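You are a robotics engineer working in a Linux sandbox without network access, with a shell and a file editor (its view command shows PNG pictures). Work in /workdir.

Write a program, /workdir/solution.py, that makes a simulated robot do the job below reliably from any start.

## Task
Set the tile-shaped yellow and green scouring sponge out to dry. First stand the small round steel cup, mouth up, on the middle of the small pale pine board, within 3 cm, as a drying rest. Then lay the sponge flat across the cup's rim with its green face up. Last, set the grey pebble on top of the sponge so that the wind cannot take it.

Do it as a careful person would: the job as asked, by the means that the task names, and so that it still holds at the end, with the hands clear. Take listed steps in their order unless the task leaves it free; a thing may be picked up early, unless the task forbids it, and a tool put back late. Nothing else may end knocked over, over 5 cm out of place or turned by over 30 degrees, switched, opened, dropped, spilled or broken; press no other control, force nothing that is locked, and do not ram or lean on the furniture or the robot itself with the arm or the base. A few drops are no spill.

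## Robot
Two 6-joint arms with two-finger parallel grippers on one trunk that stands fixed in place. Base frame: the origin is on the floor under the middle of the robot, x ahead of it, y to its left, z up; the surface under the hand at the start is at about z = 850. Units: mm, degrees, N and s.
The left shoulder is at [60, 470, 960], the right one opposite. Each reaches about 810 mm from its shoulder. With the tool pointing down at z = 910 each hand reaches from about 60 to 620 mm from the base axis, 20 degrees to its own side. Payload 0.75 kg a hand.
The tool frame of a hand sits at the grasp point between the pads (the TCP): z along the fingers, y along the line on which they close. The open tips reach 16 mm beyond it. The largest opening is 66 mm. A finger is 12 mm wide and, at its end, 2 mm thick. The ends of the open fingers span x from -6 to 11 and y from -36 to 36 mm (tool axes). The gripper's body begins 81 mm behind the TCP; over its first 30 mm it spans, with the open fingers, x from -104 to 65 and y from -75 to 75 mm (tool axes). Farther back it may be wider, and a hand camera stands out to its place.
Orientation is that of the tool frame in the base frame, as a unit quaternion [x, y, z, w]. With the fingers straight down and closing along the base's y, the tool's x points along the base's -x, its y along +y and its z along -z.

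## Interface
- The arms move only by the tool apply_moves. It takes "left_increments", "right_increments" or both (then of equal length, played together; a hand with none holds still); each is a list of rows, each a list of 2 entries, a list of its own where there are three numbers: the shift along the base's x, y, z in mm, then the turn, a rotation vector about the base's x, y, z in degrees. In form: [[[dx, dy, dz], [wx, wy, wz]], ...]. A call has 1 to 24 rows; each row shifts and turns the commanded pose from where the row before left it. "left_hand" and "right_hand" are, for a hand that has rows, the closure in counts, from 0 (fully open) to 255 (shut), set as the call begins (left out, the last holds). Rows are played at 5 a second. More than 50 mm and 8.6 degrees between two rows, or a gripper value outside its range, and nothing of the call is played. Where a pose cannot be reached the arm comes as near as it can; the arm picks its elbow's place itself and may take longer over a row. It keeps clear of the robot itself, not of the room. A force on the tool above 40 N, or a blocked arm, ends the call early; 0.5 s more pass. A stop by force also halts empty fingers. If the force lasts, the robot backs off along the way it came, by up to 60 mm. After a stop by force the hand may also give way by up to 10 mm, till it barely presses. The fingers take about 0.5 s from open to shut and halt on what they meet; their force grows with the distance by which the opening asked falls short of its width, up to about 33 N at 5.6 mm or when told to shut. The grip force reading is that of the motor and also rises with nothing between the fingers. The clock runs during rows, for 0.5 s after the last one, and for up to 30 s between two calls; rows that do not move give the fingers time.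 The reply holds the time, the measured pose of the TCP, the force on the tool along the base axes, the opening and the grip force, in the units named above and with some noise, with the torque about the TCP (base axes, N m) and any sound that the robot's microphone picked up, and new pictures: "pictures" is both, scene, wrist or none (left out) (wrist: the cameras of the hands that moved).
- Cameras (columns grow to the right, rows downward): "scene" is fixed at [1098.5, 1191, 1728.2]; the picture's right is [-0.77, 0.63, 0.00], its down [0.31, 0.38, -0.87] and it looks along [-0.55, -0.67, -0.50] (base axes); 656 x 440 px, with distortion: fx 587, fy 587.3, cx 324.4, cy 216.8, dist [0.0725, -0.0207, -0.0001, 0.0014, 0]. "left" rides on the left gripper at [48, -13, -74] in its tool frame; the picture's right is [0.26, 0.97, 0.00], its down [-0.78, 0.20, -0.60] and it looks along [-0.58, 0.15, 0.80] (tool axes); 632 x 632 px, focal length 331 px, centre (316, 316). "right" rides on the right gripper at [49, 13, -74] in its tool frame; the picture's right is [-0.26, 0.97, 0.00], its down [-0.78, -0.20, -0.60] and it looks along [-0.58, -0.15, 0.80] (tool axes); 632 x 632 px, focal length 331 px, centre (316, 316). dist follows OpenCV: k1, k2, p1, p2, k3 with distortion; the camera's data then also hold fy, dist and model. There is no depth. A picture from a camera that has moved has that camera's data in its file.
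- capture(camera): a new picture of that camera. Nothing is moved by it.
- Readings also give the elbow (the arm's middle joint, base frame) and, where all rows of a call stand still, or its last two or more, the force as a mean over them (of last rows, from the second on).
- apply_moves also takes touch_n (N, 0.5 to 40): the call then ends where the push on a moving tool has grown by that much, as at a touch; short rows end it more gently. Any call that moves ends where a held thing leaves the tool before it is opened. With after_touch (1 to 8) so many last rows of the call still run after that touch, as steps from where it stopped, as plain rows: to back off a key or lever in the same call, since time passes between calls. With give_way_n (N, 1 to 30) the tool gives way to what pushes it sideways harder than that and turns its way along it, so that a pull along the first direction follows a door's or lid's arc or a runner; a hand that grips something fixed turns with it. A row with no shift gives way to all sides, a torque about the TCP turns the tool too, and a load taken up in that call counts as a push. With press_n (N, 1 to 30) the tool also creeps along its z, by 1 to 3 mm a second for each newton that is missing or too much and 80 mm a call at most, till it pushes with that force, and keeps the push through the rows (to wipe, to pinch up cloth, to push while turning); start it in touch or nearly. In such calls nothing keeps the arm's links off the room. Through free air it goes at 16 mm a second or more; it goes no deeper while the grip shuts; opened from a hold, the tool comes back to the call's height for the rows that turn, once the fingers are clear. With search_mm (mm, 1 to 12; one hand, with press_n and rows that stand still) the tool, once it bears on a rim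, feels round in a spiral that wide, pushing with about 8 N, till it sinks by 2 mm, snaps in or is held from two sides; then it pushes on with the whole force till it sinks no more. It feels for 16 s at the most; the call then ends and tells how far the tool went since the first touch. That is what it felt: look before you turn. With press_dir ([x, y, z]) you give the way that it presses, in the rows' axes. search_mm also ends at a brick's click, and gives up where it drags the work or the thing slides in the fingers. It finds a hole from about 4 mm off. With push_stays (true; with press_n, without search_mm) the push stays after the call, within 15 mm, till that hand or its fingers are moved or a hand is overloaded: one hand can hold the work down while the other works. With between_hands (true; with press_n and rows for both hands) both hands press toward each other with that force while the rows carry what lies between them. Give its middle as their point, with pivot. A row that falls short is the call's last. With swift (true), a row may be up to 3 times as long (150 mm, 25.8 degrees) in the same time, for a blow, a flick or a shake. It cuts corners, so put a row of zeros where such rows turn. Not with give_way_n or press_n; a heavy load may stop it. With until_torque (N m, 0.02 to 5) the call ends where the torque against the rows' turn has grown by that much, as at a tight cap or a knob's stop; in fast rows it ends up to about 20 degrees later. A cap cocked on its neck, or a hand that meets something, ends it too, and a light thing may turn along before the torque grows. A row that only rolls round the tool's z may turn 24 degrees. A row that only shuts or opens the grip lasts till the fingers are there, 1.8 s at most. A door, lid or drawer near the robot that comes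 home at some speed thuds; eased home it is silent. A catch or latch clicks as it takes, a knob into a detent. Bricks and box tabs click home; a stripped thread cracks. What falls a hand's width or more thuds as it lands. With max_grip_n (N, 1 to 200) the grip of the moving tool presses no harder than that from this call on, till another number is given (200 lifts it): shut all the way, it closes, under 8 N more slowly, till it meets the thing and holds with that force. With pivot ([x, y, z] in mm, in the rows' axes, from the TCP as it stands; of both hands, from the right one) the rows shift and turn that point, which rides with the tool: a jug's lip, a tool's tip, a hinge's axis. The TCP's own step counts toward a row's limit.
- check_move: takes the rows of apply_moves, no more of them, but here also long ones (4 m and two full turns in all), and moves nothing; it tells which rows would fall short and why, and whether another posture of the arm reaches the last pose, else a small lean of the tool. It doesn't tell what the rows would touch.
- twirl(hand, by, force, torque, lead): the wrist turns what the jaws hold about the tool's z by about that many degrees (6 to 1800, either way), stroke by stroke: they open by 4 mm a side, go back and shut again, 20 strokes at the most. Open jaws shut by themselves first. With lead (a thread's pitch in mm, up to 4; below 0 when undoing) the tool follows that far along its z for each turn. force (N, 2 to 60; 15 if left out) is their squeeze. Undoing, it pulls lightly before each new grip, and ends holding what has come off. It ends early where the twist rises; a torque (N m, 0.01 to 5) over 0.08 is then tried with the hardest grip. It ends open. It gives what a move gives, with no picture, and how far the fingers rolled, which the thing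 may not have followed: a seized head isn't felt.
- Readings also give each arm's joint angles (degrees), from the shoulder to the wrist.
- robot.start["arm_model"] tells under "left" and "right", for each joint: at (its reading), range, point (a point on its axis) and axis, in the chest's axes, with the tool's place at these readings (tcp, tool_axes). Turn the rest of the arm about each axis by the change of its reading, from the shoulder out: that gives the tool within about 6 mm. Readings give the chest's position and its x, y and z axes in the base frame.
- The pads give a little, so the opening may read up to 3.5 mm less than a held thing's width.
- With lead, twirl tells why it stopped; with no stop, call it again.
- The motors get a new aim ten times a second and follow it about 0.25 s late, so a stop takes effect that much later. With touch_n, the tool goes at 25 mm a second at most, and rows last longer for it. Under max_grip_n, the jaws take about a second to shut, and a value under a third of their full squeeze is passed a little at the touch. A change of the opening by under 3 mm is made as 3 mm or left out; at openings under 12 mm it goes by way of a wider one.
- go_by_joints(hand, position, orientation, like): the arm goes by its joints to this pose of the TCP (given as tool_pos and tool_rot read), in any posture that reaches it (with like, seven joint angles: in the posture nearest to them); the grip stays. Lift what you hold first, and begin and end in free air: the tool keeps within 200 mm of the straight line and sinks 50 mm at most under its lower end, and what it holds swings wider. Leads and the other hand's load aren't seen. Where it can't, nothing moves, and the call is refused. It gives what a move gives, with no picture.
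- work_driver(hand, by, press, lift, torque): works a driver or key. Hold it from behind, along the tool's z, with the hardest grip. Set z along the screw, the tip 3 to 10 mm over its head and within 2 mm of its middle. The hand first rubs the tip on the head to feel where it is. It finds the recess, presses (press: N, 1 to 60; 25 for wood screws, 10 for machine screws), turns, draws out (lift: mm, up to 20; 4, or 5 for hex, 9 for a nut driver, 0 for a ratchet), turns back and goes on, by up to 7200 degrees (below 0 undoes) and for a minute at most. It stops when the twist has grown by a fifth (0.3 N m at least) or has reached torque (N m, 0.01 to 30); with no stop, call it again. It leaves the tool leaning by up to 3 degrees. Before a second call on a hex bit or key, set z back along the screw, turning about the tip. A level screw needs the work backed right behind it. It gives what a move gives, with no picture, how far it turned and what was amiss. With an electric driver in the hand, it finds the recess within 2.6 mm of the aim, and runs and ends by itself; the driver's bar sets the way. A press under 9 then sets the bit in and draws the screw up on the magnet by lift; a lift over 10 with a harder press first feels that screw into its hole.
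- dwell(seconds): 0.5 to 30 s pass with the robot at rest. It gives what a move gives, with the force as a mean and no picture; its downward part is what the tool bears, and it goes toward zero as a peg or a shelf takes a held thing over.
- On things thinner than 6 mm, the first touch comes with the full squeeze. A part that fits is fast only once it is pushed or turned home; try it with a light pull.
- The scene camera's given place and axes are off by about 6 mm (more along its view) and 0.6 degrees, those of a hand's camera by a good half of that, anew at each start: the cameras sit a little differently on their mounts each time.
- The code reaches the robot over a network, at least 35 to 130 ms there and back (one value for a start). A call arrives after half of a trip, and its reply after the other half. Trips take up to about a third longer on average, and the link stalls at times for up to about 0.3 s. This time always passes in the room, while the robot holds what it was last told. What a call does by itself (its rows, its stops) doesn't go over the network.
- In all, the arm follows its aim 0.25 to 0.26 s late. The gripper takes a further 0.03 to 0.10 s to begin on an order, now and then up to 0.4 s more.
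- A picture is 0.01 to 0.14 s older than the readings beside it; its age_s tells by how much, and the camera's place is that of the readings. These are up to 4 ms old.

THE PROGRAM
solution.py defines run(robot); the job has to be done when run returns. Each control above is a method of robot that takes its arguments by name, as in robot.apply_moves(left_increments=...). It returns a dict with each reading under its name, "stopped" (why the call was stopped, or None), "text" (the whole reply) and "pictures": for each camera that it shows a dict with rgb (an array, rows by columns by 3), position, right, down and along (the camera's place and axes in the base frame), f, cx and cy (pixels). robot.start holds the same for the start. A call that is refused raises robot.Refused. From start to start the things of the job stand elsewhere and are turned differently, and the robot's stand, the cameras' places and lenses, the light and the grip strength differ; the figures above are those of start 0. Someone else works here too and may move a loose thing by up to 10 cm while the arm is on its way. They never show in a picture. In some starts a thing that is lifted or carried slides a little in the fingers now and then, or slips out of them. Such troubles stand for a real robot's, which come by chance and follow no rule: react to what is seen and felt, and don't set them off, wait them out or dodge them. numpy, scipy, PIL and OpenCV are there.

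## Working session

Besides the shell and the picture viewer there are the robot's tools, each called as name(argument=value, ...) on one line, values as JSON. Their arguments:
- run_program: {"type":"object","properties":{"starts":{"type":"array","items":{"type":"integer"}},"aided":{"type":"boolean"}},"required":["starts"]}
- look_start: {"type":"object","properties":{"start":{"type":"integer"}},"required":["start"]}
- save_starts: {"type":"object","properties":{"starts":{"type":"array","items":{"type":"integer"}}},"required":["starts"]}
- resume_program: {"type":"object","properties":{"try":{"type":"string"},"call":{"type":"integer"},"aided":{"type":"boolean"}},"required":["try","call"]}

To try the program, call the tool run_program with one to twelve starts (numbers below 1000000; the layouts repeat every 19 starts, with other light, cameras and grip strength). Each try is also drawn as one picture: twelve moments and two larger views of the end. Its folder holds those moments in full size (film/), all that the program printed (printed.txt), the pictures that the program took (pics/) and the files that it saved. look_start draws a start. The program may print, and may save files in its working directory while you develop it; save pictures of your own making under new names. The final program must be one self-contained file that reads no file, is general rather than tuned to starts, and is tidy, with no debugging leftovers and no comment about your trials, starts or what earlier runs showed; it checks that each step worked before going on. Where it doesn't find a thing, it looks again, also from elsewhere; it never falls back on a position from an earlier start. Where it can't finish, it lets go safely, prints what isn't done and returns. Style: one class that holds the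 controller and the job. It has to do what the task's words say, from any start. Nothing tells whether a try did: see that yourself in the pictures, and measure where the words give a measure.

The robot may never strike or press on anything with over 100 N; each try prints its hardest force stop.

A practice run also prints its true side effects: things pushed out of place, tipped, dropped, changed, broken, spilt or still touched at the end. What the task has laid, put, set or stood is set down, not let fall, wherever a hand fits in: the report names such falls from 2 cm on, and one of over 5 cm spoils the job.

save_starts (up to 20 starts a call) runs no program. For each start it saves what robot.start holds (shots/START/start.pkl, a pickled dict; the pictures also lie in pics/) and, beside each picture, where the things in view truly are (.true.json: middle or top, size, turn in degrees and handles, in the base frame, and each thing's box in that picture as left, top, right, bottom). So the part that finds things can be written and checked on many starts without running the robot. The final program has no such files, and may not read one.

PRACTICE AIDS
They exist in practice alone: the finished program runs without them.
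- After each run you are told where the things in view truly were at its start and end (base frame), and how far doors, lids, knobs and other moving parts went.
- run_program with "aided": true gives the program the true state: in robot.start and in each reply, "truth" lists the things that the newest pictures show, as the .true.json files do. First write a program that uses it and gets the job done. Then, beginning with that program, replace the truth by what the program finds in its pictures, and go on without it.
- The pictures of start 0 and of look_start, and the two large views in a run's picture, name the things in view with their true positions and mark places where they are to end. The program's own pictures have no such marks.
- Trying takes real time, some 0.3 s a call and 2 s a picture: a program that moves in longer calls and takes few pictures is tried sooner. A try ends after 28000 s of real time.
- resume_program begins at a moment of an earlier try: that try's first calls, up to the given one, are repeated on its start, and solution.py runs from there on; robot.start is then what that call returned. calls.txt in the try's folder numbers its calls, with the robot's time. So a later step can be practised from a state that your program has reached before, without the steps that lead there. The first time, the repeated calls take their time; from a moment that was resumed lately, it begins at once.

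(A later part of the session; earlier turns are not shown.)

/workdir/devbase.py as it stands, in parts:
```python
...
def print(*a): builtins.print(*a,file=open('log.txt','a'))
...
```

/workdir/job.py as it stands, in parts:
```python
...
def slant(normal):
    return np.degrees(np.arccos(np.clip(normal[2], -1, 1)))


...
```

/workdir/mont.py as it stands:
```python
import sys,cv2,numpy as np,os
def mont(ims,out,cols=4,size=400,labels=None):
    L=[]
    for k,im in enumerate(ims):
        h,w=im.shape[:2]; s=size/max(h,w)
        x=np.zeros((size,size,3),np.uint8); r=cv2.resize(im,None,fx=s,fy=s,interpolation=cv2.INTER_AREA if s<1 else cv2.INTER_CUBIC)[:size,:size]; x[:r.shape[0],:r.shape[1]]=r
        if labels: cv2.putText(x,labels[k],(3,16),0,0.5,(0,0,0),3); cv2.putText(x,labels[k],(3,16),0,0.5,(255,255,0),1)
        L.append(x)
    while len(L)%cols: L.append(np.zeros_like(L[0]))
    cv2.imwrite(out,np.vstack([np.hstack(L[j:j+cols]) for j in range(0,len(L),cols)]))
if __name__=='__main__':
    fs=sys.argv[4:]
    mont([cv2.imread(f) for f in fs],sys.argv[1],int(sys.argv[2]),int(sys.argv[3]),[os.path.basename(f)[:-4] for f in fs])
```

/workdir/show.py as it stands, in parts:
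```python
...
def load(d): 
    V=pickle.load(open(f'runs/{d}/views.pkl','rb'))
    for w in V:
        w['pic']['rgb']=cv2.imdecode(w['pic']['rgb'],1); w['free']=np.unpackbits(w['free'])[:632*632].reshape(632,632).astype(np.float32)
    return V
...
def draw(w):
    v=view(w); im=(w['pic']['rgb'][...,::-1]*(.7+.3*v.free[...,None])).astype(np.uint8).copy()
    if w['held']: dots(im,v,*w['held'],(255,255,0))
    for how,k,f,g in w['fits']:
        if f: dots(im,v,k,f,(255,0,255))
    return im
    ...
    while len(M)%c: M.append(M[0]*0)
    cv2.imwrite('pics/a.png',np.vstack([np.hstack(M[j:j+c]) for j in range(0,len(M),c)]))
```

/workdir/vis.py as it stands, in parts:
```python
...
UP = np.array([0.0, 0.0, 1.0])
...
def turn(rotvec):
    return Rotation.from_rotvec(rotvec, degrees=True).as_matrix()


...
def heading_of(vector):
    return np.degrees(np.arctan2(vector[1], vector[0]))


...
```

View /workdir/runs/008_start0/film.png

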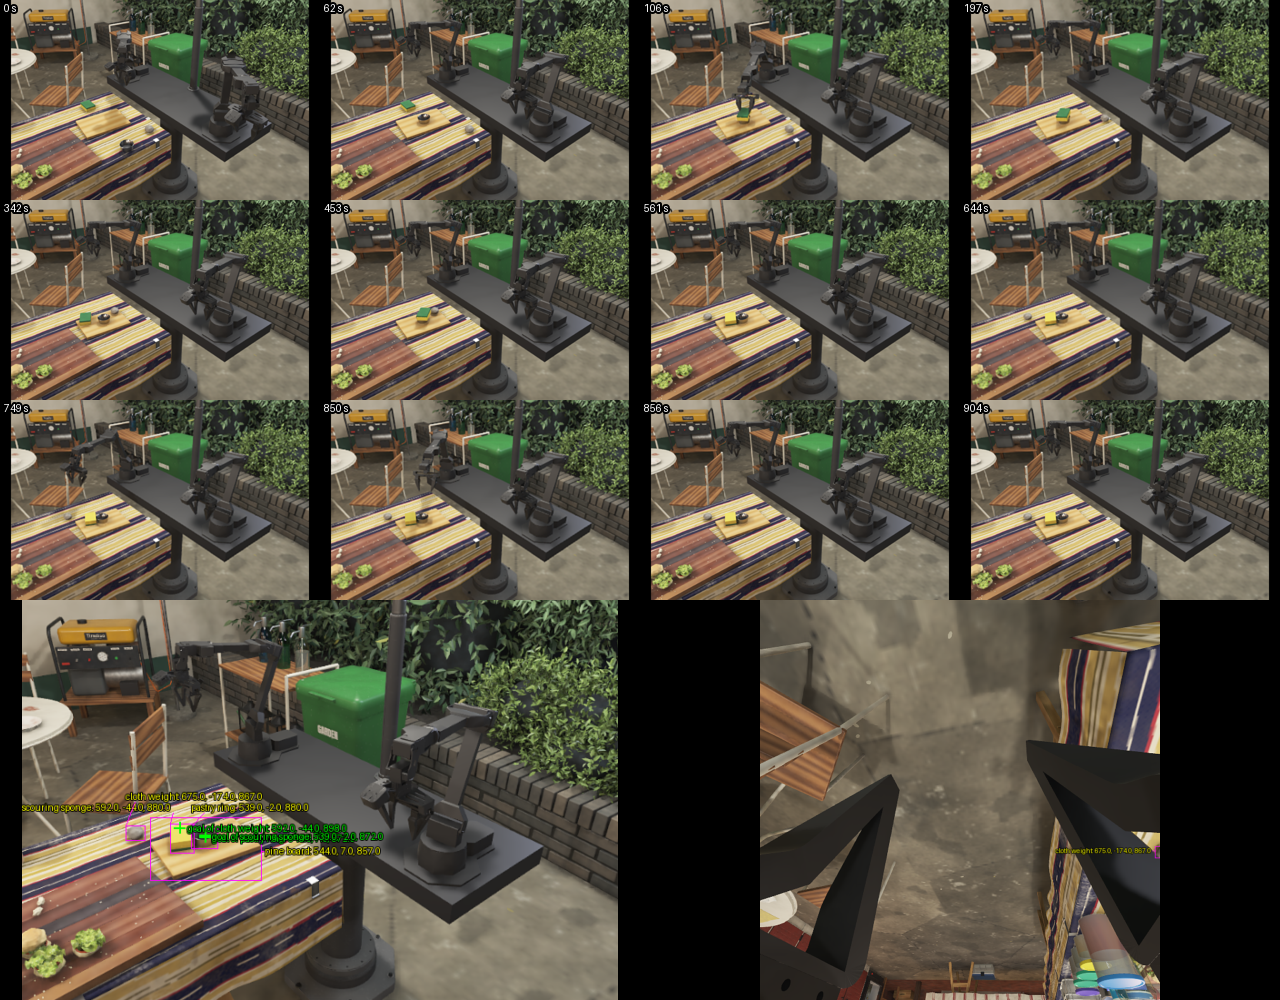

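```bash
cd /workdir && grep -v "^      #" runs/008_start0/log.txt | awk -F'[# ]' '$2>300 && $2<420 || /TRUE/ && NR>100 && NR<190' | grep -v "fingers [lr]\|follow\|tie" | cut -c1-200 | head -40; python - <<'E'
from show import *
M=[]
for run,ns in (('008_start0',[185]),('008_start4',None),('008_start1',None),('008_start9',None),('008_start2',None),('008_start12',None)):
    V=load(run)
    for w in V:
        ks=[f[1] for f in w['fits']]
        if ks[:2]==['pebble','sponge'] and w['fits'][0][2]:
            im=cv2.resize(draw(w)[:470],(400,297),interpolation=cv2.INTER_AREA); cv2.putText(im,f"{run} {w['n']} {w['fits'][1][2] and w['fits'][1][2]['score']}",(3,14),0,.5,(0,0,255),2); M.append(im)
M=M[:12]
while len(M)%4: M.append(M[0]*0)
cv2.imwrite('pics/a.png',np.vstack([np.hstack(M[j:j+4]) for j in range(0,len(M),4)]))
E
```

```text
   TRUE cup-board [-6.   3.  30.5] sponge-cup [ 79.5 -71.8  -0.5] pebble-sponge [-176.5   27.8  -12.5]
   TRUE cup-board [-5.  -1.  30.5] sponge-cup [ 78.2 -67.8  -0.5] pebble-sponge [-176.2   27.8  -12.5]
#301 search sponge [620.9 -68.1 891.4] sc 1.00 slant 0.2 yaw 60 -true [ 6.7 -6.3 -3.6]
#301 t=401.7 PLAN {'cost': 1.1, 'kind': 'sponge', 'hand': 'right', 'tilt': 40, 'side': 0, 'take': 59.7, 'put': 45.1, 'spot': None}
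#310 lowered, met False, over goal [ 0.9  0.4 -1.5]
#315 lowered, met False, over goal [-1.3 -0.3  0.6]
#337 lowered, met False, over goal [-1.3  1.9 -2.4]
#344 search sponge [530.1  -0.9 921.5] sc 1.00 slant 4.3 yaw 44 -true [ 0.6 -4.4 -4.2]
#347 STEPS 2 board [536.8  -2.9 865. ] {'pebble': array([437., -33., 882.]), 'cup': array([536.,  -1., 893.]), 'sponge': array([530.,  -1., 922.])} shift [-12.2 -19.9   0. ] cup-board [-3.5  7.5 30.3]
   TRUE cup-board [-3.  -9.  30.5] sponge-cup [-8.5  5.5 30.2] pebble-sponge [-91.5 -37.5 -43.2]
#347 t=452.9 PLAN {'cost': 6.3, 'kind': 'pebble', 'hand': 'right', 'tilt': 35, 'side': 0, 'take': 45.0, 'put': 44.9, 'spot': None}
#349 search pebble [430.2 -38.9 883.9] sc 0.99 slant 0.3 yaw 64 -true [-7.8 -4.9  1.4]
#349 t=458.2 PLAN {'cost': 4.9, 'kind': 'pebble', 'hand': 'right', 'tilt': 35, 'side': 0, 'take': 63.9, 'put': 44.9, 'spot': None}
#359 lowered, met False, over goal [-0.7 -1.1 -1.7]
#365 lowered, met False, over goal [-1.1 -1.3 -2.4]
#381 lowered, met False, over goal [ 0.9 -1.5 -6.3]
#386 search pebble NONE
#386 search sponge NONE
#386 search cup [533.5  -9.6 895.4] sc 0.97 slant 5.0 yaw 0 -true [-5.5 -7.6 -0.1]
#389 STEPS 1 board [532.6 -11.3 865. ] {'cup': array([533., -10., 895.]), 'sponge': array([538.,  -3., 924.]), 'pebble': array([ 666., -182.,  868.])} shift [-16.4 -28.3   0. ] cup-board [ 0.9  1.6 30
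   TRUE cup-board [-5.  -9.  30.5] sponge-cup [ 53.  -41.8 -28.5] pebble-sponge [  83.  -130.2    0.5]
#389 t=504.0 PLAN {'cost': 0.1, 'kind': 'sponge', 'hand': 'right', 'tilt': 35, 'side': 0, 'take': 44.6, 'put': 44.2, 'spot': None}
#391 search sponge NONE
#396 search sponge NONE
#399 search sponge NONE
#402 search sponge NONE
#405 search sponge NONE
#408 search sponge NONE
#413 search sponge NONE
#415 search sponge NONE
#418 search sponge NONE
#418 TROUBLE RuntimeError: the sponge is not to be found
   TRUE cup-board [-5.  -9.  30.5] sponge-cup [ 53.  -41.8 -28.5] pebble-sponge [  83.  -130.2    0.5]
   TRUE cup-board [-5.  -9.  30.5] sponge-cup [ 53.  -41.8 -28.5] pebble-sponge [  83.  -130.2    0.5]
```

View /workdir/pics/a.png

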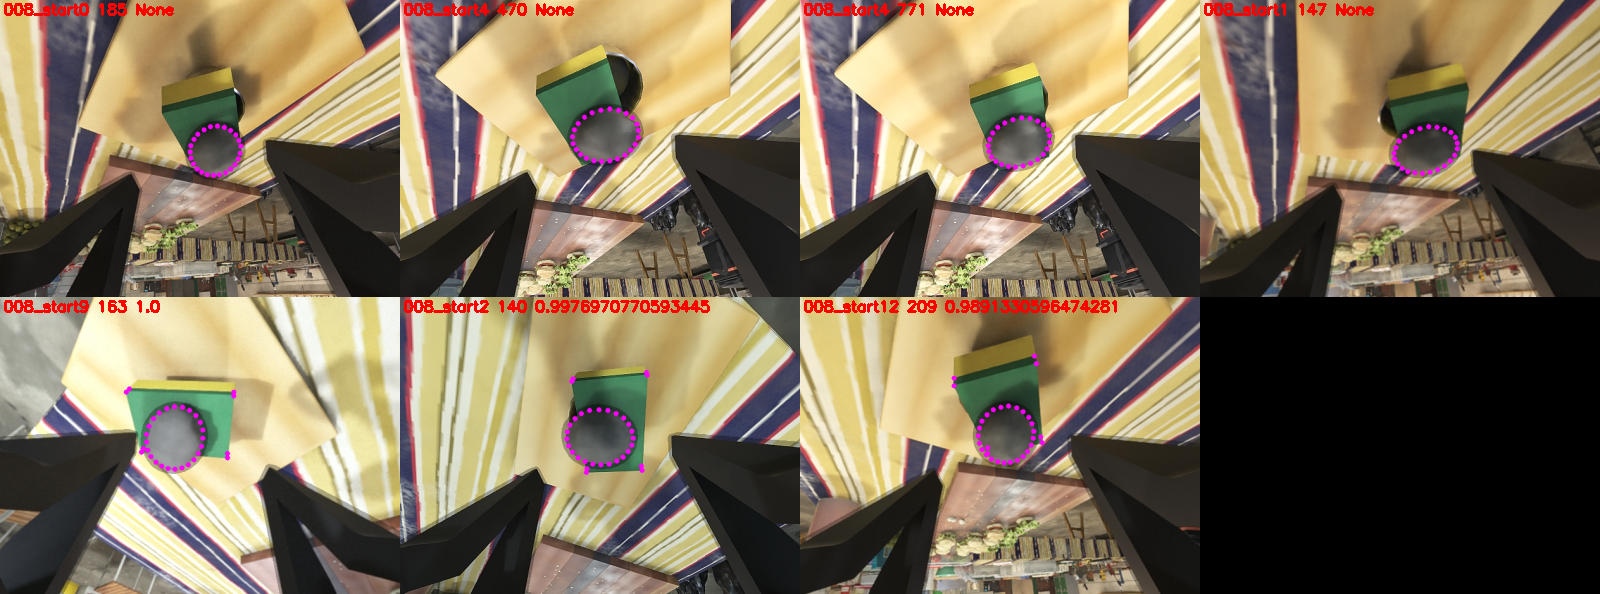

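```bash
cd /workdir && cat runs/008_start0/log.txt | awk -F'#' '{split($2,a," "); if (a[1]>=364 && a[1]<=386) print}' | cut -c1-170; python show.py 008_start0 358 386 400
```

```text
      #364 r by [-0.5  0.8 -4. ] at [437.9 -45.5 891.4] lag [-10.6  -2.1 -15.5] w 65.5 q5 [22.2, 29.6]
      #365 r by [-0.9  0.7 -2.2] at [435.9 -46.1 886.8] lag [ -9.5  -0.8 -13. ] w 65.5 q5 [22.4, 30.0]
#365 lowered, met False, over goal [-1.1 -1.3 -2.4]
#367 fingers right 47.8 F 23.0
      #368 r by [  0.    0.  105.9] at [435.9 -45.4 964.2] lag [-10.9  -0.2  14.4] w 47.8 q5 [15.6, 46.4]
      #369 r by [-1.4  0.6  7.4] at [435.7 -45.8 971.3] lag [-12.1   0.8  14.8] w 47.8 q5 [15.2, 47.6]
      #370 r by [91.5 42.1  0.3] at [526.2  -4.2 993.3] lag [-11.    1.4  -6.9] w 46.2 q5 [-0.8, 54.1]
      #372 r by [-20.2 -20.7  16.3] at [508.7 -20.1 985.6] lag [-13.7  -3.4  17.2] w 46.2 q5 [-0.2, 54.5]
      #373 r by [-2.7 -4.8 24. ] at [ 505.5  -22.1 1009.6] lag [-13.2  -6.2  17.2] w 46.2 q5 [1.1, 55.0]
#374 follow sponge [531.5  -1.  922.7] sc 1.00 slant 4.3 yaw 45 -true [-0.5 -4.7 -3. ]
      #375 r by [ 29.2  15.9 -45.3] at [531.4 -11.7 988.5] lag [-9.9 -0.7 -6.9] w 46.2 q5 [5.2, 56.7]
      #376 r by [  3.3   5.5 -24.2] at [533.8  -8.2 964.7] lag [-9.   1.3 -7.3] w 46.2 q5 [5.7, 57.0]
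      #377 r by [  0.9   2.  -10.1] at [535.3  -4.5 958.4] lag [ -9.6  -0.5 -11.1] w 46.2 q5 [6.3, 55.8]
      #378 r by [-0.6 -1.7 -7.2] at [536.1  -6.6 952.9] lag [-11.   -0.1 -12.8] w 46.2 q5 [5.8, 55.3]
      #379 r by [-1.4  0.4 -4.8] at [536.4  -6.7 948.8] lag [-12.8   0.4 -13.5] w 46.2 q5 [5.7, 54.7]
      #380 r by [-1.7  0.5 -4. ] at [536.5  -6.7 943. ] lag [-14.6   0.8 -11.7] w 46.2 q5 [5.7, 53.5]
      #381 r by [-1.8  0.5 -3.7] at [535.6  -7.7 936. ] lag [-15.5   2.3  -8.3] w 46.2 q5 [6.5, 52.4]
#381 lowered, met False, over goal [ 0.9 -1.5 -6.3]
#382 fingers right 66.0 F 0.1
      #383 r by [ 0.  0. 65.] at [ 532.7   -5.5 1000.4] lag [-15.    1.6  -9.2] w 66.0 q5 [5.9, 65.1]
      #384 r by [-54.9 -55.1  17.9] at [ 479.   -61.3 1002.9] lag [-16.1   2.3   6.1] w 66.0 q5 [-0.2, 58.4]
      #385 r by [-1.2  0.7 15.4] at [ 477.5  -60.1 1014.9] lag [-15.8   1.8   9.5] w 66.0 q5 [-0.3, 58.2]
#386 search pebble NONE
#386 search sponge NONE
#386 search cup [533.5  -9.6 895.4] sc 0.97 slant 5.0 yaw 0 -true [-5.5 -7.6 -0.1]
```

View /workdir/pics/a.png

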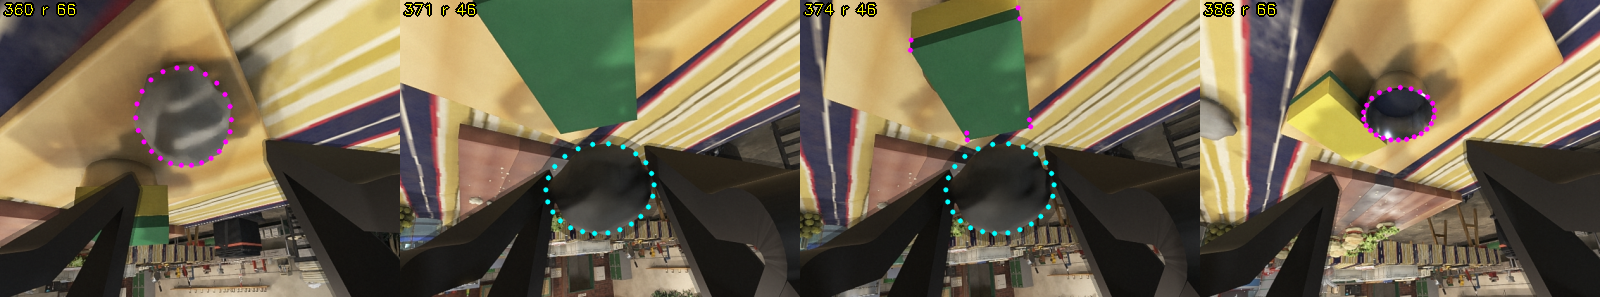

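```bash
cd /workdir && cat > pick.py <<'E'
from show import *
import glob,os
def montage(items,size=320,cols=5):
    M=[]
    for w,t in items:
        im=cv2.resize(draw(w)[:470],(size,size*470//632),interpolation=cv2.INTER_AREA); cv2.putText(im,t,(3,14),0,.45,(0,0,0),3); cv2.putText(im,t,(3,14),0,.45,(0,255,255),1); M.append(im)
    while len(M)%cols: M.append(M[0]*0)
    cv2.imwrite('pics/a.png',np.vstack([np.hstack(M[j:j+cols]) for j in range(0,len(M),cols)]))
def runs(p): return [os.path.basename(d) for q in p.split(',') for d in sorted(glob.glob(f'runs/{q}*')) if os.path.exists(d+'/views.pkl')]
E
python - <<'E'
from pick import *
I=[]
for r in runs('008'):
    for w in load(r):
        if w['held'] and w['held'][0]=='sponge' and w['fits']:
            f=w['fits'][-1][2]; I.append((w,f"{r[9:]} #{w['n']} {f and round(f['score'],2)}"))
montage(I[:15])
E
for s in 4 9 2 12 1; do echo == $s; grep -v "^      #" runs/008_start$s/log.txt | grep -B7 -A1 "STEPS 2" | grep "cup \[\|lowered\|TRUE\|search sponge" | cut -c1-130 | head -8; done
```

```text
== 4
#397 lowered, met False, over goal [-0.3  0.6 -1.4]
#405 follow cup [468.6 -26.8 891.1] sc 0.43 slant 3.6 yaw 180 -true [ 1.6 -4.8 -4.4]
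#413 lowered, met False, over goal [ 0.6 -1.  -3.2]
#419 search sponge [465.7 -26.4 920.3] sc 1.00 slant 3.0 yaw 51 -true [-0.5 -5.4 -4.9]
   TRUE cup-board [-10.   -4.   30.5] sponge-cup [11.2  2.  29.8] pebble-sponge [-27.2 234.  -57.8]
#709 lowered, met False, over goal [-0.9  0.4 -0.9]
#720 follow cup [465.9  -8.9 886.2] sc 0.46 slant 3.3 yaw 0 -true [ 2.9 -2.9 -9.3]
#723 lowered, met True, over goal [-0.2  1.1 16.2]
== 9
#83 follow cup [401.8  22.7 897.8] sc 0.42 slant 9.2 yaw 180 -true [-2.2  6.7  2.3]
#85 follow cup [402.1  22.6 897.2] sc 0.50 slant 7.2 yaw 179 -true [-1.9  6.6  1.7]
#88 follow cup [392.4  17.5 896.4] sc 0.53 slant 2.7 yaw 180 -true [-11.6   1.5   0.9]
#97 lowered, met False, over goal [-0.9  0.4 -3.2]
#105 search sponge [410.1  19.1 914.4] sc 1.00 slant 4.4 yaw 55 -true [ 13.1   4.6 -11.1]
   TRUE cup-board [ 0.  -3.  30.5] sponge-cup [-9.  -0.5 30. ] pebble-sponge [-13.  224.5 -58. ]
#121 search sponge [408.9  18.1 915. ] sc 1.00 slant 4.5 yaw 55 -true [ 11.9   3.6 -10.5]
   TRUE cup-board [ 0.  -3.  30.5] sponge-cup [-9.  -0.5 30. ] pebble-sponge [ 20.  161.5 -58. ]
== 2
#69 lowered, met False, over goal [-0.4  0.5  0.6]
#77 follow cup [ 444.2 -130.4  890. ] sc 0.65 slant 1.3 yaw 180 -true [  4.2 -14.4  -5.5]
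#79 follow cup [ 445.8 -127.2  889. ] sc 0.56 slant 0.5 yaw 180 -true [  5.8 -11.2  -6.5]
#87 lowered, met False, over goal [-0.6 -0.9 -3.6]
#93 search sponge [ 428.9 -127.7  921.3] sc 1.00 slant 6.3 yaw 34 -true [ -8.9 -10.7  -4.5]
   TRUE cup-board [-7.  -6.  30.5] sponge-cup [-3.2  6.  30.2] pebble-sponge [-22.8 356.  -58.2]
== 12
#98 lowered, met False, over goal [-0.1  0.2  0.1]
#107 follow cup [ 588.  -114.8  894.2] sc 0.51 slant 0.5 yaw 180 -true [-0.  -2.8 -1.3]
#113 lowered, met True, over goal [-0.8  0.8 -0.7]
#119 search sponge [ 585.1 -108.5  921. ] sc 1.00 slant 3.3 yaw 35 -true [-0.4  1.8 -5. ]
   TRUE cup-board [-10.   -5.   30.5] sponge-cup [-2.5  1.8 30.5] pebble-sponge [-194.5  360.2  -58.5]
#133 lowered, met False, over goal [-0.8  1.  -1.8]
#139 lowered, met False, over goal [-0.1  0.   0.3]
#158 lowered, met True, over goal [-0.5  0.6  4. ]
== 1
#69 lowered, met False, over goal [ 0.  -1.  -0.1]
#79 follow cup [554.6 -31.  896.4] sc 0.72 slant 3.3 yaw 0 -true [ 1.6 -2.   0.9]
#87 lowered, met True, over goal [ 0.8 -0.8 10. ]
#94 search sponge [552.6 -26.4 922.1] sc 1.00 slant 0.4 yaw 41 -true [ 2.1  3.1 -3.9]
   TRUE cup-board [ 0.   9.  30.5] sponge-cup [-2.5 -0.5 30.5] pebble-sponge [-60.5 261.5 -58.5]
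```

View /workdir/pics/a.png

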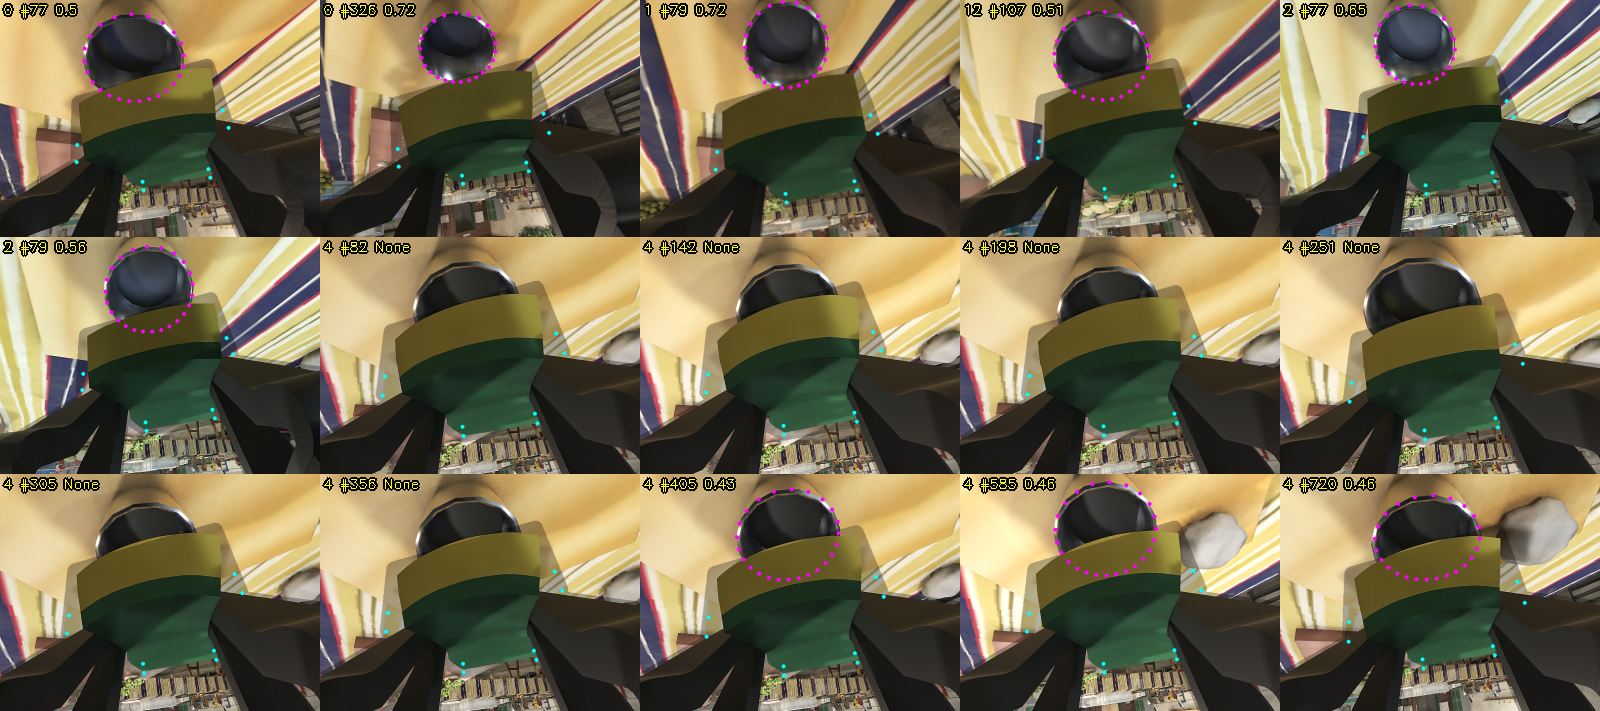

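```bash
cd /workdir && cat > e1.py <<'E'
from pick import *
import sys
np.set_printoptions(suppress=True,precision=1,linewidth=200)
NAME = {"cup": "pastry ring", "pebble": "cloth weight", "sponge": "scouring sponge"}
def true(w,k):
    o=w['truth'][NAME[k]]
    return np.mean(o['corners'],0)+UP if 'corners' in o else np.array(o['centre'])+UP*{"cup": 15.5, "pebble": 0.5}[k]
for r in runs(sys.argv[1]):
    V=load(r)
    for i,w in enumerate(V):
        if w['held'] and w['fits'] and w['fits'][-1][2] and not V[i+1]['held']:
            k=w['held'][0]; b=w['fits'][-1][1]; H=turn(UP*(heading_of(w['tool'][:,1])-90))
            e=(w['fits'][-1][2]['place']-true(w,b))@H; h=(w['held'][1]['place']-true(w,k))@H; n=V[i+1]
            o=w['truth'][NAME[k]]; c=np.array(o.get('corners',np.zeros((4,3))))
            print(r[9:],w['n'],w['hand'][0],k,'seen-true',e,'held-true',h,'predicted',(e-h)[:2],'result',((true(n,k)-true(n,b))@H),'below moved',((true(n,b)-true(w,b))@H)[:2],'tilt',np.ptp(c[:,2]))
E
python e1.py 008
```

```text
0 77 r sponge seen-true [-3.3 -6.6  0.7] held-true [-2.  -7.5 12.2] predicted [-1.3  0.9] result [-2.3 -0.9 30.5] below moved [0. 0.] tilt 24.0
0 174 r pebble seen-true [-2.6 -4.7 -2.3] held-true [-9.4 -7.2  1.3] predicted [6.8 2.4] result [ 3.2  3.9 16.8] below moved [ 2.7 -2.6] tilt 0.0
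0 326 r sponge seen-true [-1.5 -7.1 -1.8] held-true [-3.4 -8.2 13.5] predicted [1.9 1.1] result [-2.1  9.9 30.2] below moved [-4.3 -7.1] tilt 25.0
0 374 r pebble seen-true [-3.7 -3.  -3. ] held-true [-10.6  -6.8  -0.5] predicted [6.9 3.8] result [ -33.8 -150.7    0.5] below moved [  8.6 -76. ] tilt 0.0
1 79 r sponge seen-true [-0.2 -2.6  0.9] held-true [-1.6 -0.2  6.2] predicted [ 1.5 -2.4] result [-2.2  1.3 30.5] below moved [0. 0.] tilt 17.0
1 130 l pebble seen-true [-0.4  4.4  2.7] held-true [-3.1  5.   5.4] predicted [ 2.7 -0.6] result [ 8.3 -0.5 17. ] below moved [-6.   1.7] tilt 0.0
12 107 r sponge seen-true [-1.6 -2.3 -1.3] held-true [-0.7 -4.6  3.5] predicted [-0.9  2.4] result [-1.1  2.9 30.5] below moved [0. 0.] tilt 18.0
12 196 r pebble seen-true [-0.7 -1.6 -2.9] held-true [-7.4 -4.   0.5] predicted [6.7 2.5] result [ 5.8 -3.1 16.7] below moved [0.6 6.2] tilt 0.0
2 79 r sponge seen-true [ -3.3 -12.2  -6.5] held-true [ -4.2 -12.6   5.9] predicted [0.9 0.4] result [ 1.7  6.6 30.2] below moved [-4.  -5.8] tilt 25.0
2 125 l pebble seen-true [ 3.6 -6.5 -0.7] held-true [-0.1 -6.3  2.5] predicted [ 3.8 -0.1] result [ 9.6 -0.7 17. ] below moved [-2.8  0.3] tilt 0.0
4 405 r sponge seen-true [-2.5 -4.4 -4.4] held-true [-3.4 -4.1 11.3] predicted [ 0.9 -0.3] result [ 9.1 -6.9 29.8] below moved [-8.9  8.2] tilt 24.0
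4 455 l pebble seen-true [ 0.5  4.  -1.3] held-true [-2.5  3.9 -1. ] predicted [3.  0.1] result [-11.4   5.1  17. ] below moved [12.3 -2.3] tilt 0.0
4 585 r sponge seen-true [-2.7 -4.3 -5.1] held-true [-2.9 -4.4 10.4] predicted [0.2 0.1] result [-0.9 -6.8 30.2] below moved [-0.7 11.4] tilt 28.0
4 720 r sponge seen-true [-0.3 -4.1 -9.3] held-true [-3.5 -4.  10.6] predicted [ 3.3 -0.1] result [ 4.4 -0.8 30.5] below moved [0. 0.] tilt 25.0
4 758 l pebble seen-true [-0.7  4.6 -1.9] held-true [-1.1  3.8 -1.9] predicted [0.4 0.7] result [-0.9 -0.2 17. ] below moved [2.9 3.1] tilt 0.0
9 88 r sponge seen-true [-5.6 10.3  0.9] held-true [3.3 3.5 7.1] predicted [-8.9  6.7] result [-5.7  7.  30. ] below moved [ 0.4 -2.2] tilt 23.0
9 152 l pebble seen-true [ 5.   0.2 -5.4] held-true [-1.   0.9 -4.1] predicted [ 6.  -0.7] result [ 5.6 -2.1 17. ] below moved [-1.4  0.2] tilt 0.0
```

```bash
cd /workdir && grep -n -m1 -B12 -A14 TROUBLE runs/008_start1/log.txt | cut -c1-190; echo; grep -B3 -A0 "STEPS\|TROUBLE" runs/008_start4/log.txt | grep "STEPS\|TROUBLE" | tail -12 | cut -c1-60
```

```text
211-   TRUE cup-board [-30.  -27.   30.5] sponge-cup [18.2 46.   7.5] pebble-sponge [ 94.8  40.  -20.5]
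212-#186 t=254.4 PLAN {'cost': 0.2, 'kind': 'sponge', 'hand': 'right', 'tilt': 30, 'side': 0, 'take': 31.9, 'put': 60, 'spot': array([454.4,   9.7, 865. ])}
213-      #187 r by [180.6 467.5 -46.1] at [ 479.9  -55.6 1023.2] lag [-6.3  1.8  6.7] w 66.0 q5 [-0.5, 77.6]
214-#188 search sponge [588.8  10.6 859.6] sc 0.85 slant 21.2 yaw 144 -true [ 47.6  29.6 -43.4]
215-#188 t=260.2 PLAN {'cost': 42.5, 'kind': 'sponge', 'hand': 'left', 'tilt': 30, 'side': 0, 'take': 323.6, 'put': -60, 'spot': array([454.4,   9.7, 865. ])}
216-      #189 r by [-179.9 -464.4   61.8] at [ 301.7 -517.4 1086.7] lag [-8.  -0.8  5. ] w 66.0 q5 [0.5, 95.0]
217-      #190 r by [ -1.7  -2.6 -16.7] at [ 299.3 -519.6 1072. ] lag [-7.3 -1.2  3. ] w 66.0 q5 [-0.1, 92.3]
218-      #191 l by [ 229.  -455.8  -89.6] at [525.5  67.5 978.1] lag [-4.4 -4.5  7. ] w 66.0 q5 [2.7, 52.5]
219-#192 search sponge [547.3 -12.7 915.4] sc 1.00 slant 35.5 yaw 49 -true [ 6.   6.3 12.4]
220-   TEXT 0]]
221-      #193 l by [-10.2 -79.2  32.8] at [521.7  35.8 986.2] lag [-10.8 -52.1  31.7] w 66.0 q5 [-4.6, 88.7]
222-      #194 l by [ 10.8  52.1 -31.7] at [532.7  86.4 937.8] lag [-11.  -50.6  48.4] w 66.0 q5 [-3.5, 68.0]
223:#194 TROUBLE RuntimeError: the left hand does not get where it is sent
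224-#195 fingers left 66.0 F 0.1
225-      #196 l by [ 0.  0. 57.] at [ 531.4   87.8 1010.2] lag [ -0.1  -0.2 -18. ] w 66.0 q5 [-3.3, 79.7]
226-      #197 l by [-231.4  432.2   74.8] at [ 306.1  519.3 1093.8] lag [ -6.2   0.5 -26.8] w 66.0 q5 [3.4, 97.6]
227-      #198 l by [ -6.1   0.7 -23.8] at [ 298.2  519.9 1070. ] lag [ -4.4   0.6 -26.8] w 66.0 q5 [2.4, 91.7]
228-      #199 r by [190.1 429.6 -38.3] at [ 486.8  -94.4 1029.4] lag [-6.2  2.8  6.8] w 66.0 q5 [-0.5, 58.2]
229-#200 search sponge NONE
230-      #201 r by [-186.8 -425.6   55.6] at [ 302.3 -516.  1086. ] lag [-8.5 -1.2  5.8] w 66.0 q5 [0.5, 95.0]
231-      #202 r by [ -2.3  -4.  -16. ] at [ 300.8 -519.9 1073.2] lag [-9.3 -1.3  2.6] w 66.0 q5 [0.3, 92.2]
232-#203 STEPS 0 board [546.6 -35.6 865. ] {'cup': array([ 413., -145.,  881.]), 'sponge': array([526.,  -8., 895.]), 'pebble': array([633.,  22., 882.])} shift [-17.4  -4.6   0. ] cup-board
233-   TRUE cup-board [-30.  -27.   30.5] sponge-cup [18.2 46.   7.5] pebble-sponge [ 94.8  40.  -20.5]
234-#203 t=290.6 PLAN {'cost': 0.2, 'kind': 'sponge', 'hand': 'right', 'tilt': 30, 'side': 0, 'take': 31.9, 'put': 60, 'spot': array([451.4,   9.7, 865. ])}
235-      #204 r by [181.  467.3 -45.7] at [ 480.4  -55.9 1023.7] lag [-7.9  2.   6.4] w 66.0 q5 [-0.8, 77.9]
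236-#205 search sponge [588.7  10.5 859.5] sc 0.85 slant 21.1 yaw 144 -true [ 47.5  29.5 -43.5]
237-#205 t=296.7 PLAN {'cost': 42.0, 'kind': 'sponge', 'hand': 'left', 'tilt': 30, 'side': 0, 'take': 323.6, 'put': -60, 'spot': array([451.4,   9.7, 865. ])}

#422 STEPS 2 board [469.6 -18.4 865. ] {'pebble': array([438
#473 STEPS 0 board [469.6 -18.4 865. ] {'cup': array([447., 
#513 STEPS 0 board [466.6 -18.4 865. ] {'cup': array([447., 
#556 STEPS 1 board [467.2 -21.3 865. ] {'cup': array([454., 
#603 STEPS 0 board [470.2 -18.3 865. ] {'cup': array([457., 
#646 STEPS 0 board [463.5 -15.7 865. ] {'cup': array([444., 
#690 STEPS 1 board [463.7 -14.4 865. ] {'pebble': array([421
#731 STEPS 2 board [466.7 -17.4 865. ] {'pebble': array([419
#774 STEPS 0 board [466.7 -17.4 865. ] {'cup': array([469., 
#813 STEPS 0 board [469.7 -17.4 865. ] {'cup': array([469., 
#825 TROUBLE RuntimeError: the fingers do not get round the 
#832 STEPS 0 board [469.7 -17.4 865. ] {'cup': array([469., 
```

```bash
cd /workdir && python - <<'E'
from pick import *
np.set_printoptions(suppress=True,precision=1,linewidth=200)
for r in ['005_start0','008_start4','008_start12','008_start1']:
    V=load(r); n=0
    for i,w in enumerate(V):
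        if (w['held'] and w['held'][0]=='sponge') or (r=='005_start0' and w['n'] in (62,69,89)):
            H=turn(UP*(heading_of(w['tool'][:,1])-90)); o=w['truth']['scouring sponge']; c=(np.array(o['corners'])-w['tcp'])@H
            c=c[np.lexsort((c[:,1],c[:,0]>0))]
            print(r[4:],w['n'],w['width'],'tilt',round(slant(-w['tool'][:,2])),c.round().tolist(), 'centre',(np.array(o.get('centre',o.get('middle',[0,0,0])))-w['tcp'])@H); n+=1
            if n>=(6 if r[2]=='5' else 2): break
print(o)
E
```

```text
Traceback (most recent call last):
  File "<stdin>", line 9, in <module>
NameError: name 'slant' is not defined
```

```bash
cd /workdir && ls runs/008_start4/film | head -20; python - <<'E'
import cv2,numpy as np
a=cv2.imread('/workdir/runs/006_start4/pics/104_right.png'); b=cv2.imread('/workdir/runs/006_start4/pics/104_scene.png')
import json
print(b.shape)
f=cv2.imread('/workdir/runs/008_start0/film.png')
c=cv2.resize(b[150:330,20:260],None,fx=3.5,fy=3.5,interpolation=cv2.INTER_CUBIC)[:630]
cv2.imwrite('/workdir/pics/a.png',np.hstack([a[:630],c]))
E
```

```text
00_0s.png
01_42s.png
02_110s.png
03_180s.png
04_266s.png
05_472s.png
06_569s.png
07_726s.png
08_839s.png
09_967s.png
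10_1136s.png
11_1161s.png
(440, 656, 3)
```

View /workdir/pics/a.png

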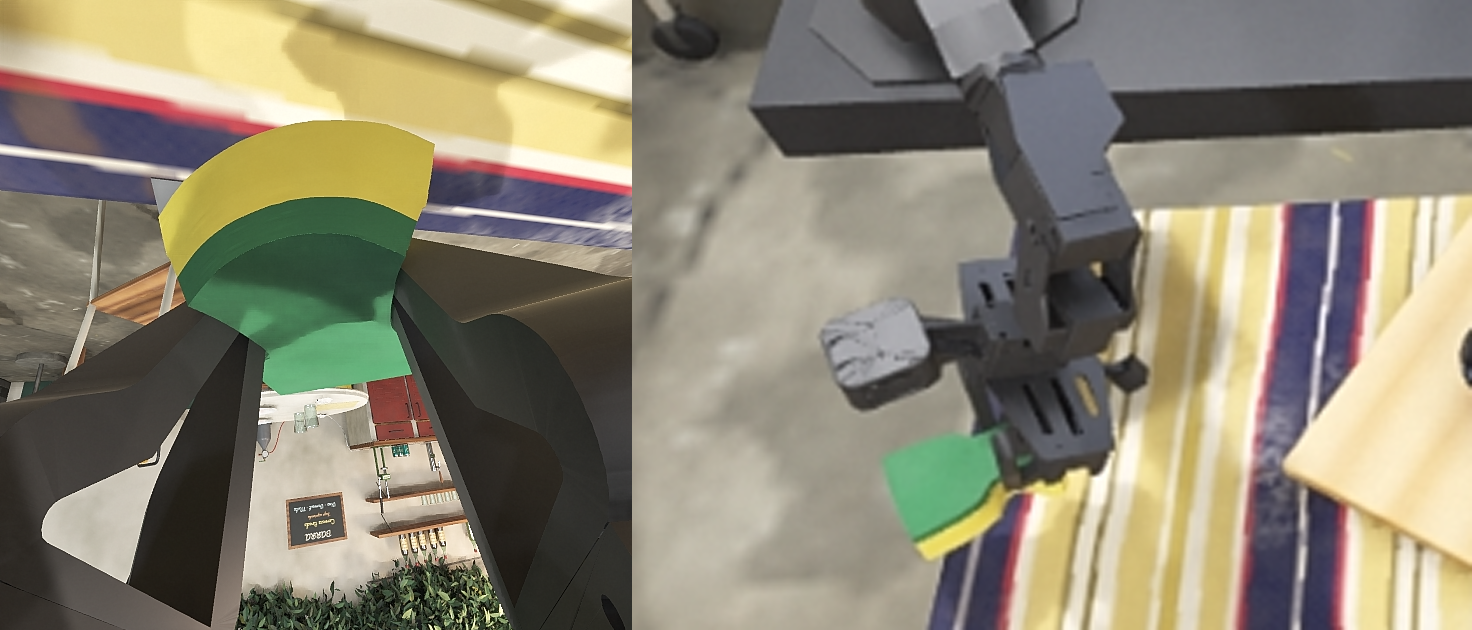

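```bash
cd /workdir && python - <<'E'
from pick import *
np.set_printoptions(suppress=True,precision=1,linewidth=200)
for r in ['005_start0','008_start4','008_start12','008_start1']:
    V=load(r); n=0
    for i,w in enumerate(V):
        if (w['held'] and w['held'][0]=='sponge') or (r=='005_start0' and w['n'] in (62,69,89)):
            H=turn(UP*(heading_of(w['tool'][:,1])-90)); o=w['truth']['scouring sponge']; c=(np.array(o['corners'])-w['tcp'])@H
            c=c[np.lexsort((c[:,1],c[:,0]>0))]
            print(r[4:],w['n'],w['width'],c.round().astype(int).tolist(), 'centre',(np.array(o.get('centre',o.get('middle',[0,0,0])))-w['tcp'])@H); n+=1
            if n>=(6 if r[2]=='5' else 2): break
print(o)
E
```

```text
start0 62 66.0 [[-24, -26, -36], [-26, 31, -36], [64, -23, -36], [62, 35, -36]] centre [ 18.8   4.4 -50.2]
start0 69 45.0 [[-22, -23, -14], [-24, 31, -11], [65, -22, 1], [62, 37, 1]] centre [ 19.7   5.8 -12.9]
start0 78 45.0 [[-21, -20, -10], [-24, 32, 5], [64, -20, 8], [63, 39, 7]] centre [19.6  7.9 -6.7]
start0 80 45.0 [[-22, -20, -9], [-23, 35, -20], [65, -20, 5], [63, 38, 4]] centre [19.9  7.9 -8.6]
start0 87 45.0 [[-23, -20, -8], [-24, 34, -5], [64, -20, 8], [62, 39, 9]] centre [19.1  8.6 -6.2]
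start0 89 66.0 [[-24, -22, 7], [-25, 36, 6], [63, -19, 7], [62, 39, 7]] centre [19.7  8.  -7.2]
start4 80 39.8 [[-23, -20, -6], [-20, 34, -16], [61, -27, 10], [63, 31, 11]] centre [18.8  3.9 -3.7]
start4 82 39.8 [[-23, -21, -17], [-21, 34, -16], [62, -28, 8], [63, 31, 10]] centre [18.5  4.6 -4.6]
start12 105 45.4 [[-22, -25, -8], [-26, 29, 8], [63, -22, 8], [60, 36, 8]] centre [18.1  5.4 -6.5]
start12 107 45.4 [[-23, -24, -9], [-27, 29, 7], [63, -23, 9], [60, 36, 8]] centre [17.8  4.6 -5.7]
start1 77 44.6 [[-25, -26, -11], [-25, 28, -21], [61, -29, 2], [61, 29, 3]] centre [ 17.3  -0.1 -10.1]
start1 79 44.6 [[-25, -26, -12], [-25, 27, 5], [62, -29, 3], [62, 29, 4]] centre [ 17.2   0.8 -10.1]
{'name': 'scouring sponge', 'centre': [555.0, -26.0, 995.0], 'corners': [[506.0, -35.0, 1010.0], [542.0, -74.0, 993.0], [608.0, -18.0, 1008.0], [569.0, 25.0, 1009.0]], 'top_z': 1010.0}
```

```bash
cd /workdir && seg(){ awk -F'#' -v a=$2 -v b=$3 '{split($2,x," "); if (x[1]>=a && x[1]<=b) print}' runs/$1/log.txt | cut -c1-150; echo; }; seg 008_start1 79 89; seg 008_start4 720 725; seg 008_start4 405 416; seg 008_start0 123 131
```

```text
#79 follow cup [554.6 -31.  896.4] sc 0.72 slant 3.3 yaw 0 -true [ 1.6 -2.   0.9]
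      #80 r by [ -6.5  -2.3 -64.1] at [536.5 -42.  920.4] lag [-2.9  1.4 21.5] w 44.6 q5 [-1.4, 51.8]
      #81 r by [-0.2  1.6 20.6] at [534.9 -40.8 933.7] lag [-1.5  1.8 28.8] w 44.6 q5 [-1.7, 52.2]
      #82 r by [ 1.4  0.4 -6.6] at [536.9 -39.  931.9] lag [-2.1  0.4 24. ] w 44.6 q5 [-1.7, 50.0]
      #83 r by [-0.6 -1.4 -5.8] at [536.3 -39.5 928.4] lag [-2.1 -0.5 21.7] w 44.6 q5 [-1.8, 49.4]
      #84 r by [-0.  -0.9 -4.2] at [535.  -40.7 922.6] lag [-0.8 -0.2 23.2] w 44.6 q5 [-1.8, 48.5]
      #85 r by [ 1.3  0.3 -4. ] at [534.7 -40.7 923.3] lag [ 0.7  0.  18.5] w 44.6 q5 [-1.8, 48.7]
      #86 r by [ 1.6  0.3 -4. ] at [536.9 -40.5 924.4] lag [ 0.1  0.1 13.4] w 44.6 q5 [-1.7, 48.3]
      #87 r by [0.  0.  9.8] at [537.1 -41.2 929. ] lag [-0.1  0.8 18.6] w 44.6 q5 [-1.7, 49.6]
#87 lowered, met True, over goal [ 0.8 -0.8 10. ]
#88 fingers right 66.0 F 0.2
      #89 r by [ 0.  0. 45.] at [538.7 -40.  969.3] lag [-2.   0.2 24.1] w 66.0 q5 [-1.2, 57.8]

#720 follow cup [465.9  -8.9 886.2] sc 0.46 slant 3.3 yaw 0 -true [ 2.9 -2.9 -9.3]
      #721 r by [  1.4  -3.6 -20. ] at [455.  -19.7 931.3] lag [ -8.   -5.9 -18.3] w 39.8 q5 [-0.6, 44.6]
      #722 r by [  1.8  -1.9 -10.3] at [456.9 -19.9 925.4] lag [ -8.2  -7.7 -22.7] w 39.8 q5 [-0.8, 44.0]
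      #723 r by [0. 0. 5.] at [456.6 -20.5 924.7] lag [ -7.9  -7.1 -17. ] w 39.8 q5 [-0.8, 44.3]
#723 lowered, met True, over goal [-0.2  1.1 16.2]
#724 fingers right 65.8 F 0.0
      #725 r by [ 0.  0. 65.] at [458.1 -19.7 967.6] lag [-9.1 -8.   5. ] w 65.8 q5 [-0.4, 55.4]

#405 follow cup [468.6 -26.8 891.1] sc 0.43 slant 3.6 yaw 180 -true [ 1.6 -4.8 -4.4]
      #406 r by [ -3.5  -3.8 -25.5] at [457.6 -34.8 938.7] lag [-9.1 -0.2 -7.6] w 39.6 q5 [-2.9, 54.6]
      #407 r by [ -0.   -1.7 -11.8] at [458.6 -35.9 928.1] lag [-10.2  -0.8  -8.8] w 39.6 q5 [-3.7, 52.8]
      #408 r by [-1.  -0.6 -7. ] at [456.7 -35.9 922.7] lag [ -9.3  -1.5 -10.4] w 39.6 q5 [-3.6, 52.3]
      #409 r by [ 0.9 -0.6 -4.6] at [456.8 -35.9 918.2] lag [ -8.5  -2.1 -10.5] w 39.6 q5 [-3.6, 51.5]
      #410 r by [ 0.8 -0.6 -4. ] at [457.  -35.7 915.1] lag [ -8.   -2.9 -11.4] w 39.6 q5 [-3.5, 50.8]
      #411 r by [ 0.6 -0.8 -4. ] at [457.8 -35.4 912.8] lag [ -8.2  -4.1 -13.1] w 39.7 q5 [-3.4, 50.2]
      #412 r by [-0.2 -1.1 -3.3] at [458.  -36.1 910.7] lag [ -8.6  -4.5 -14.4] w 39.7 q5 [-3.4, 49.6]
      #413 r by [-0.4 -0.4 -1.2] at [458.2 -37.5 909.3] lag [ -9.3  -3.5 -14.2] w 39.7 q5 [-3.8, 49.8]
#413 lowered, met False, over goal [ 0.6 -1.  -3.2]
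#414 fingers right 65.5 F 0.0
      #415 r by [ 0.  0. 65.] at [457.5 -40.8 942.1] lag [-7.6 -1.7 17.1] w 65.6 q5 [-3.5, 60.4]
      #416 r by [ 1.7  1.8 11.3] at [459.4 -38.2 956.2] lag [-7.8 -2.5 14.3] w 65.6 q5 [-3.4, 62.7]

#123 follow pebble [345.3 152.1 871.6] sc 0.99 slant 0.2 yaw 78 -true [2.3 1.1 4.1]
      #124 l by [  0.9  -0.5 -16.5] at [346.3 155.  895.3] lag [ 0.4 -0.3 -7.3] w 66.0 q5 [46.1, 41.9]
      #125 l by [-0.9  0.  -8.8] at [345.6 155.5 887.3] lag [ 0.2 -0.8 -8. ] w 66.0 q5 [47.6, 40.8]
      #126 l by [-0.2 -0.5 -5.2] at [345.5 154.  882.5] lag [ 0.1  0.2 -8.4] w 66.0 q5 [49.1, 40.5]
      #127 l by [-0.1  1.  -4. ] at [345.6 154.3 878.5] lag [-0.2  0.9 -8.4] w 66.0 q5 [49.1, 40.2]
      #128 l by [-0.2  0.7 -2.7] at [346.2 156.4 876. ] lag [-1.  -0.4 -8.5] w 66.0 q5 [49.2, 39.2]
#128 lowered, met False, over goal [0.8 1.4 0.2]
#130 fingers left 48.5 F 22.5
#131 TROUBLE RuntimeError: the pebble slipped out of the fingers
```

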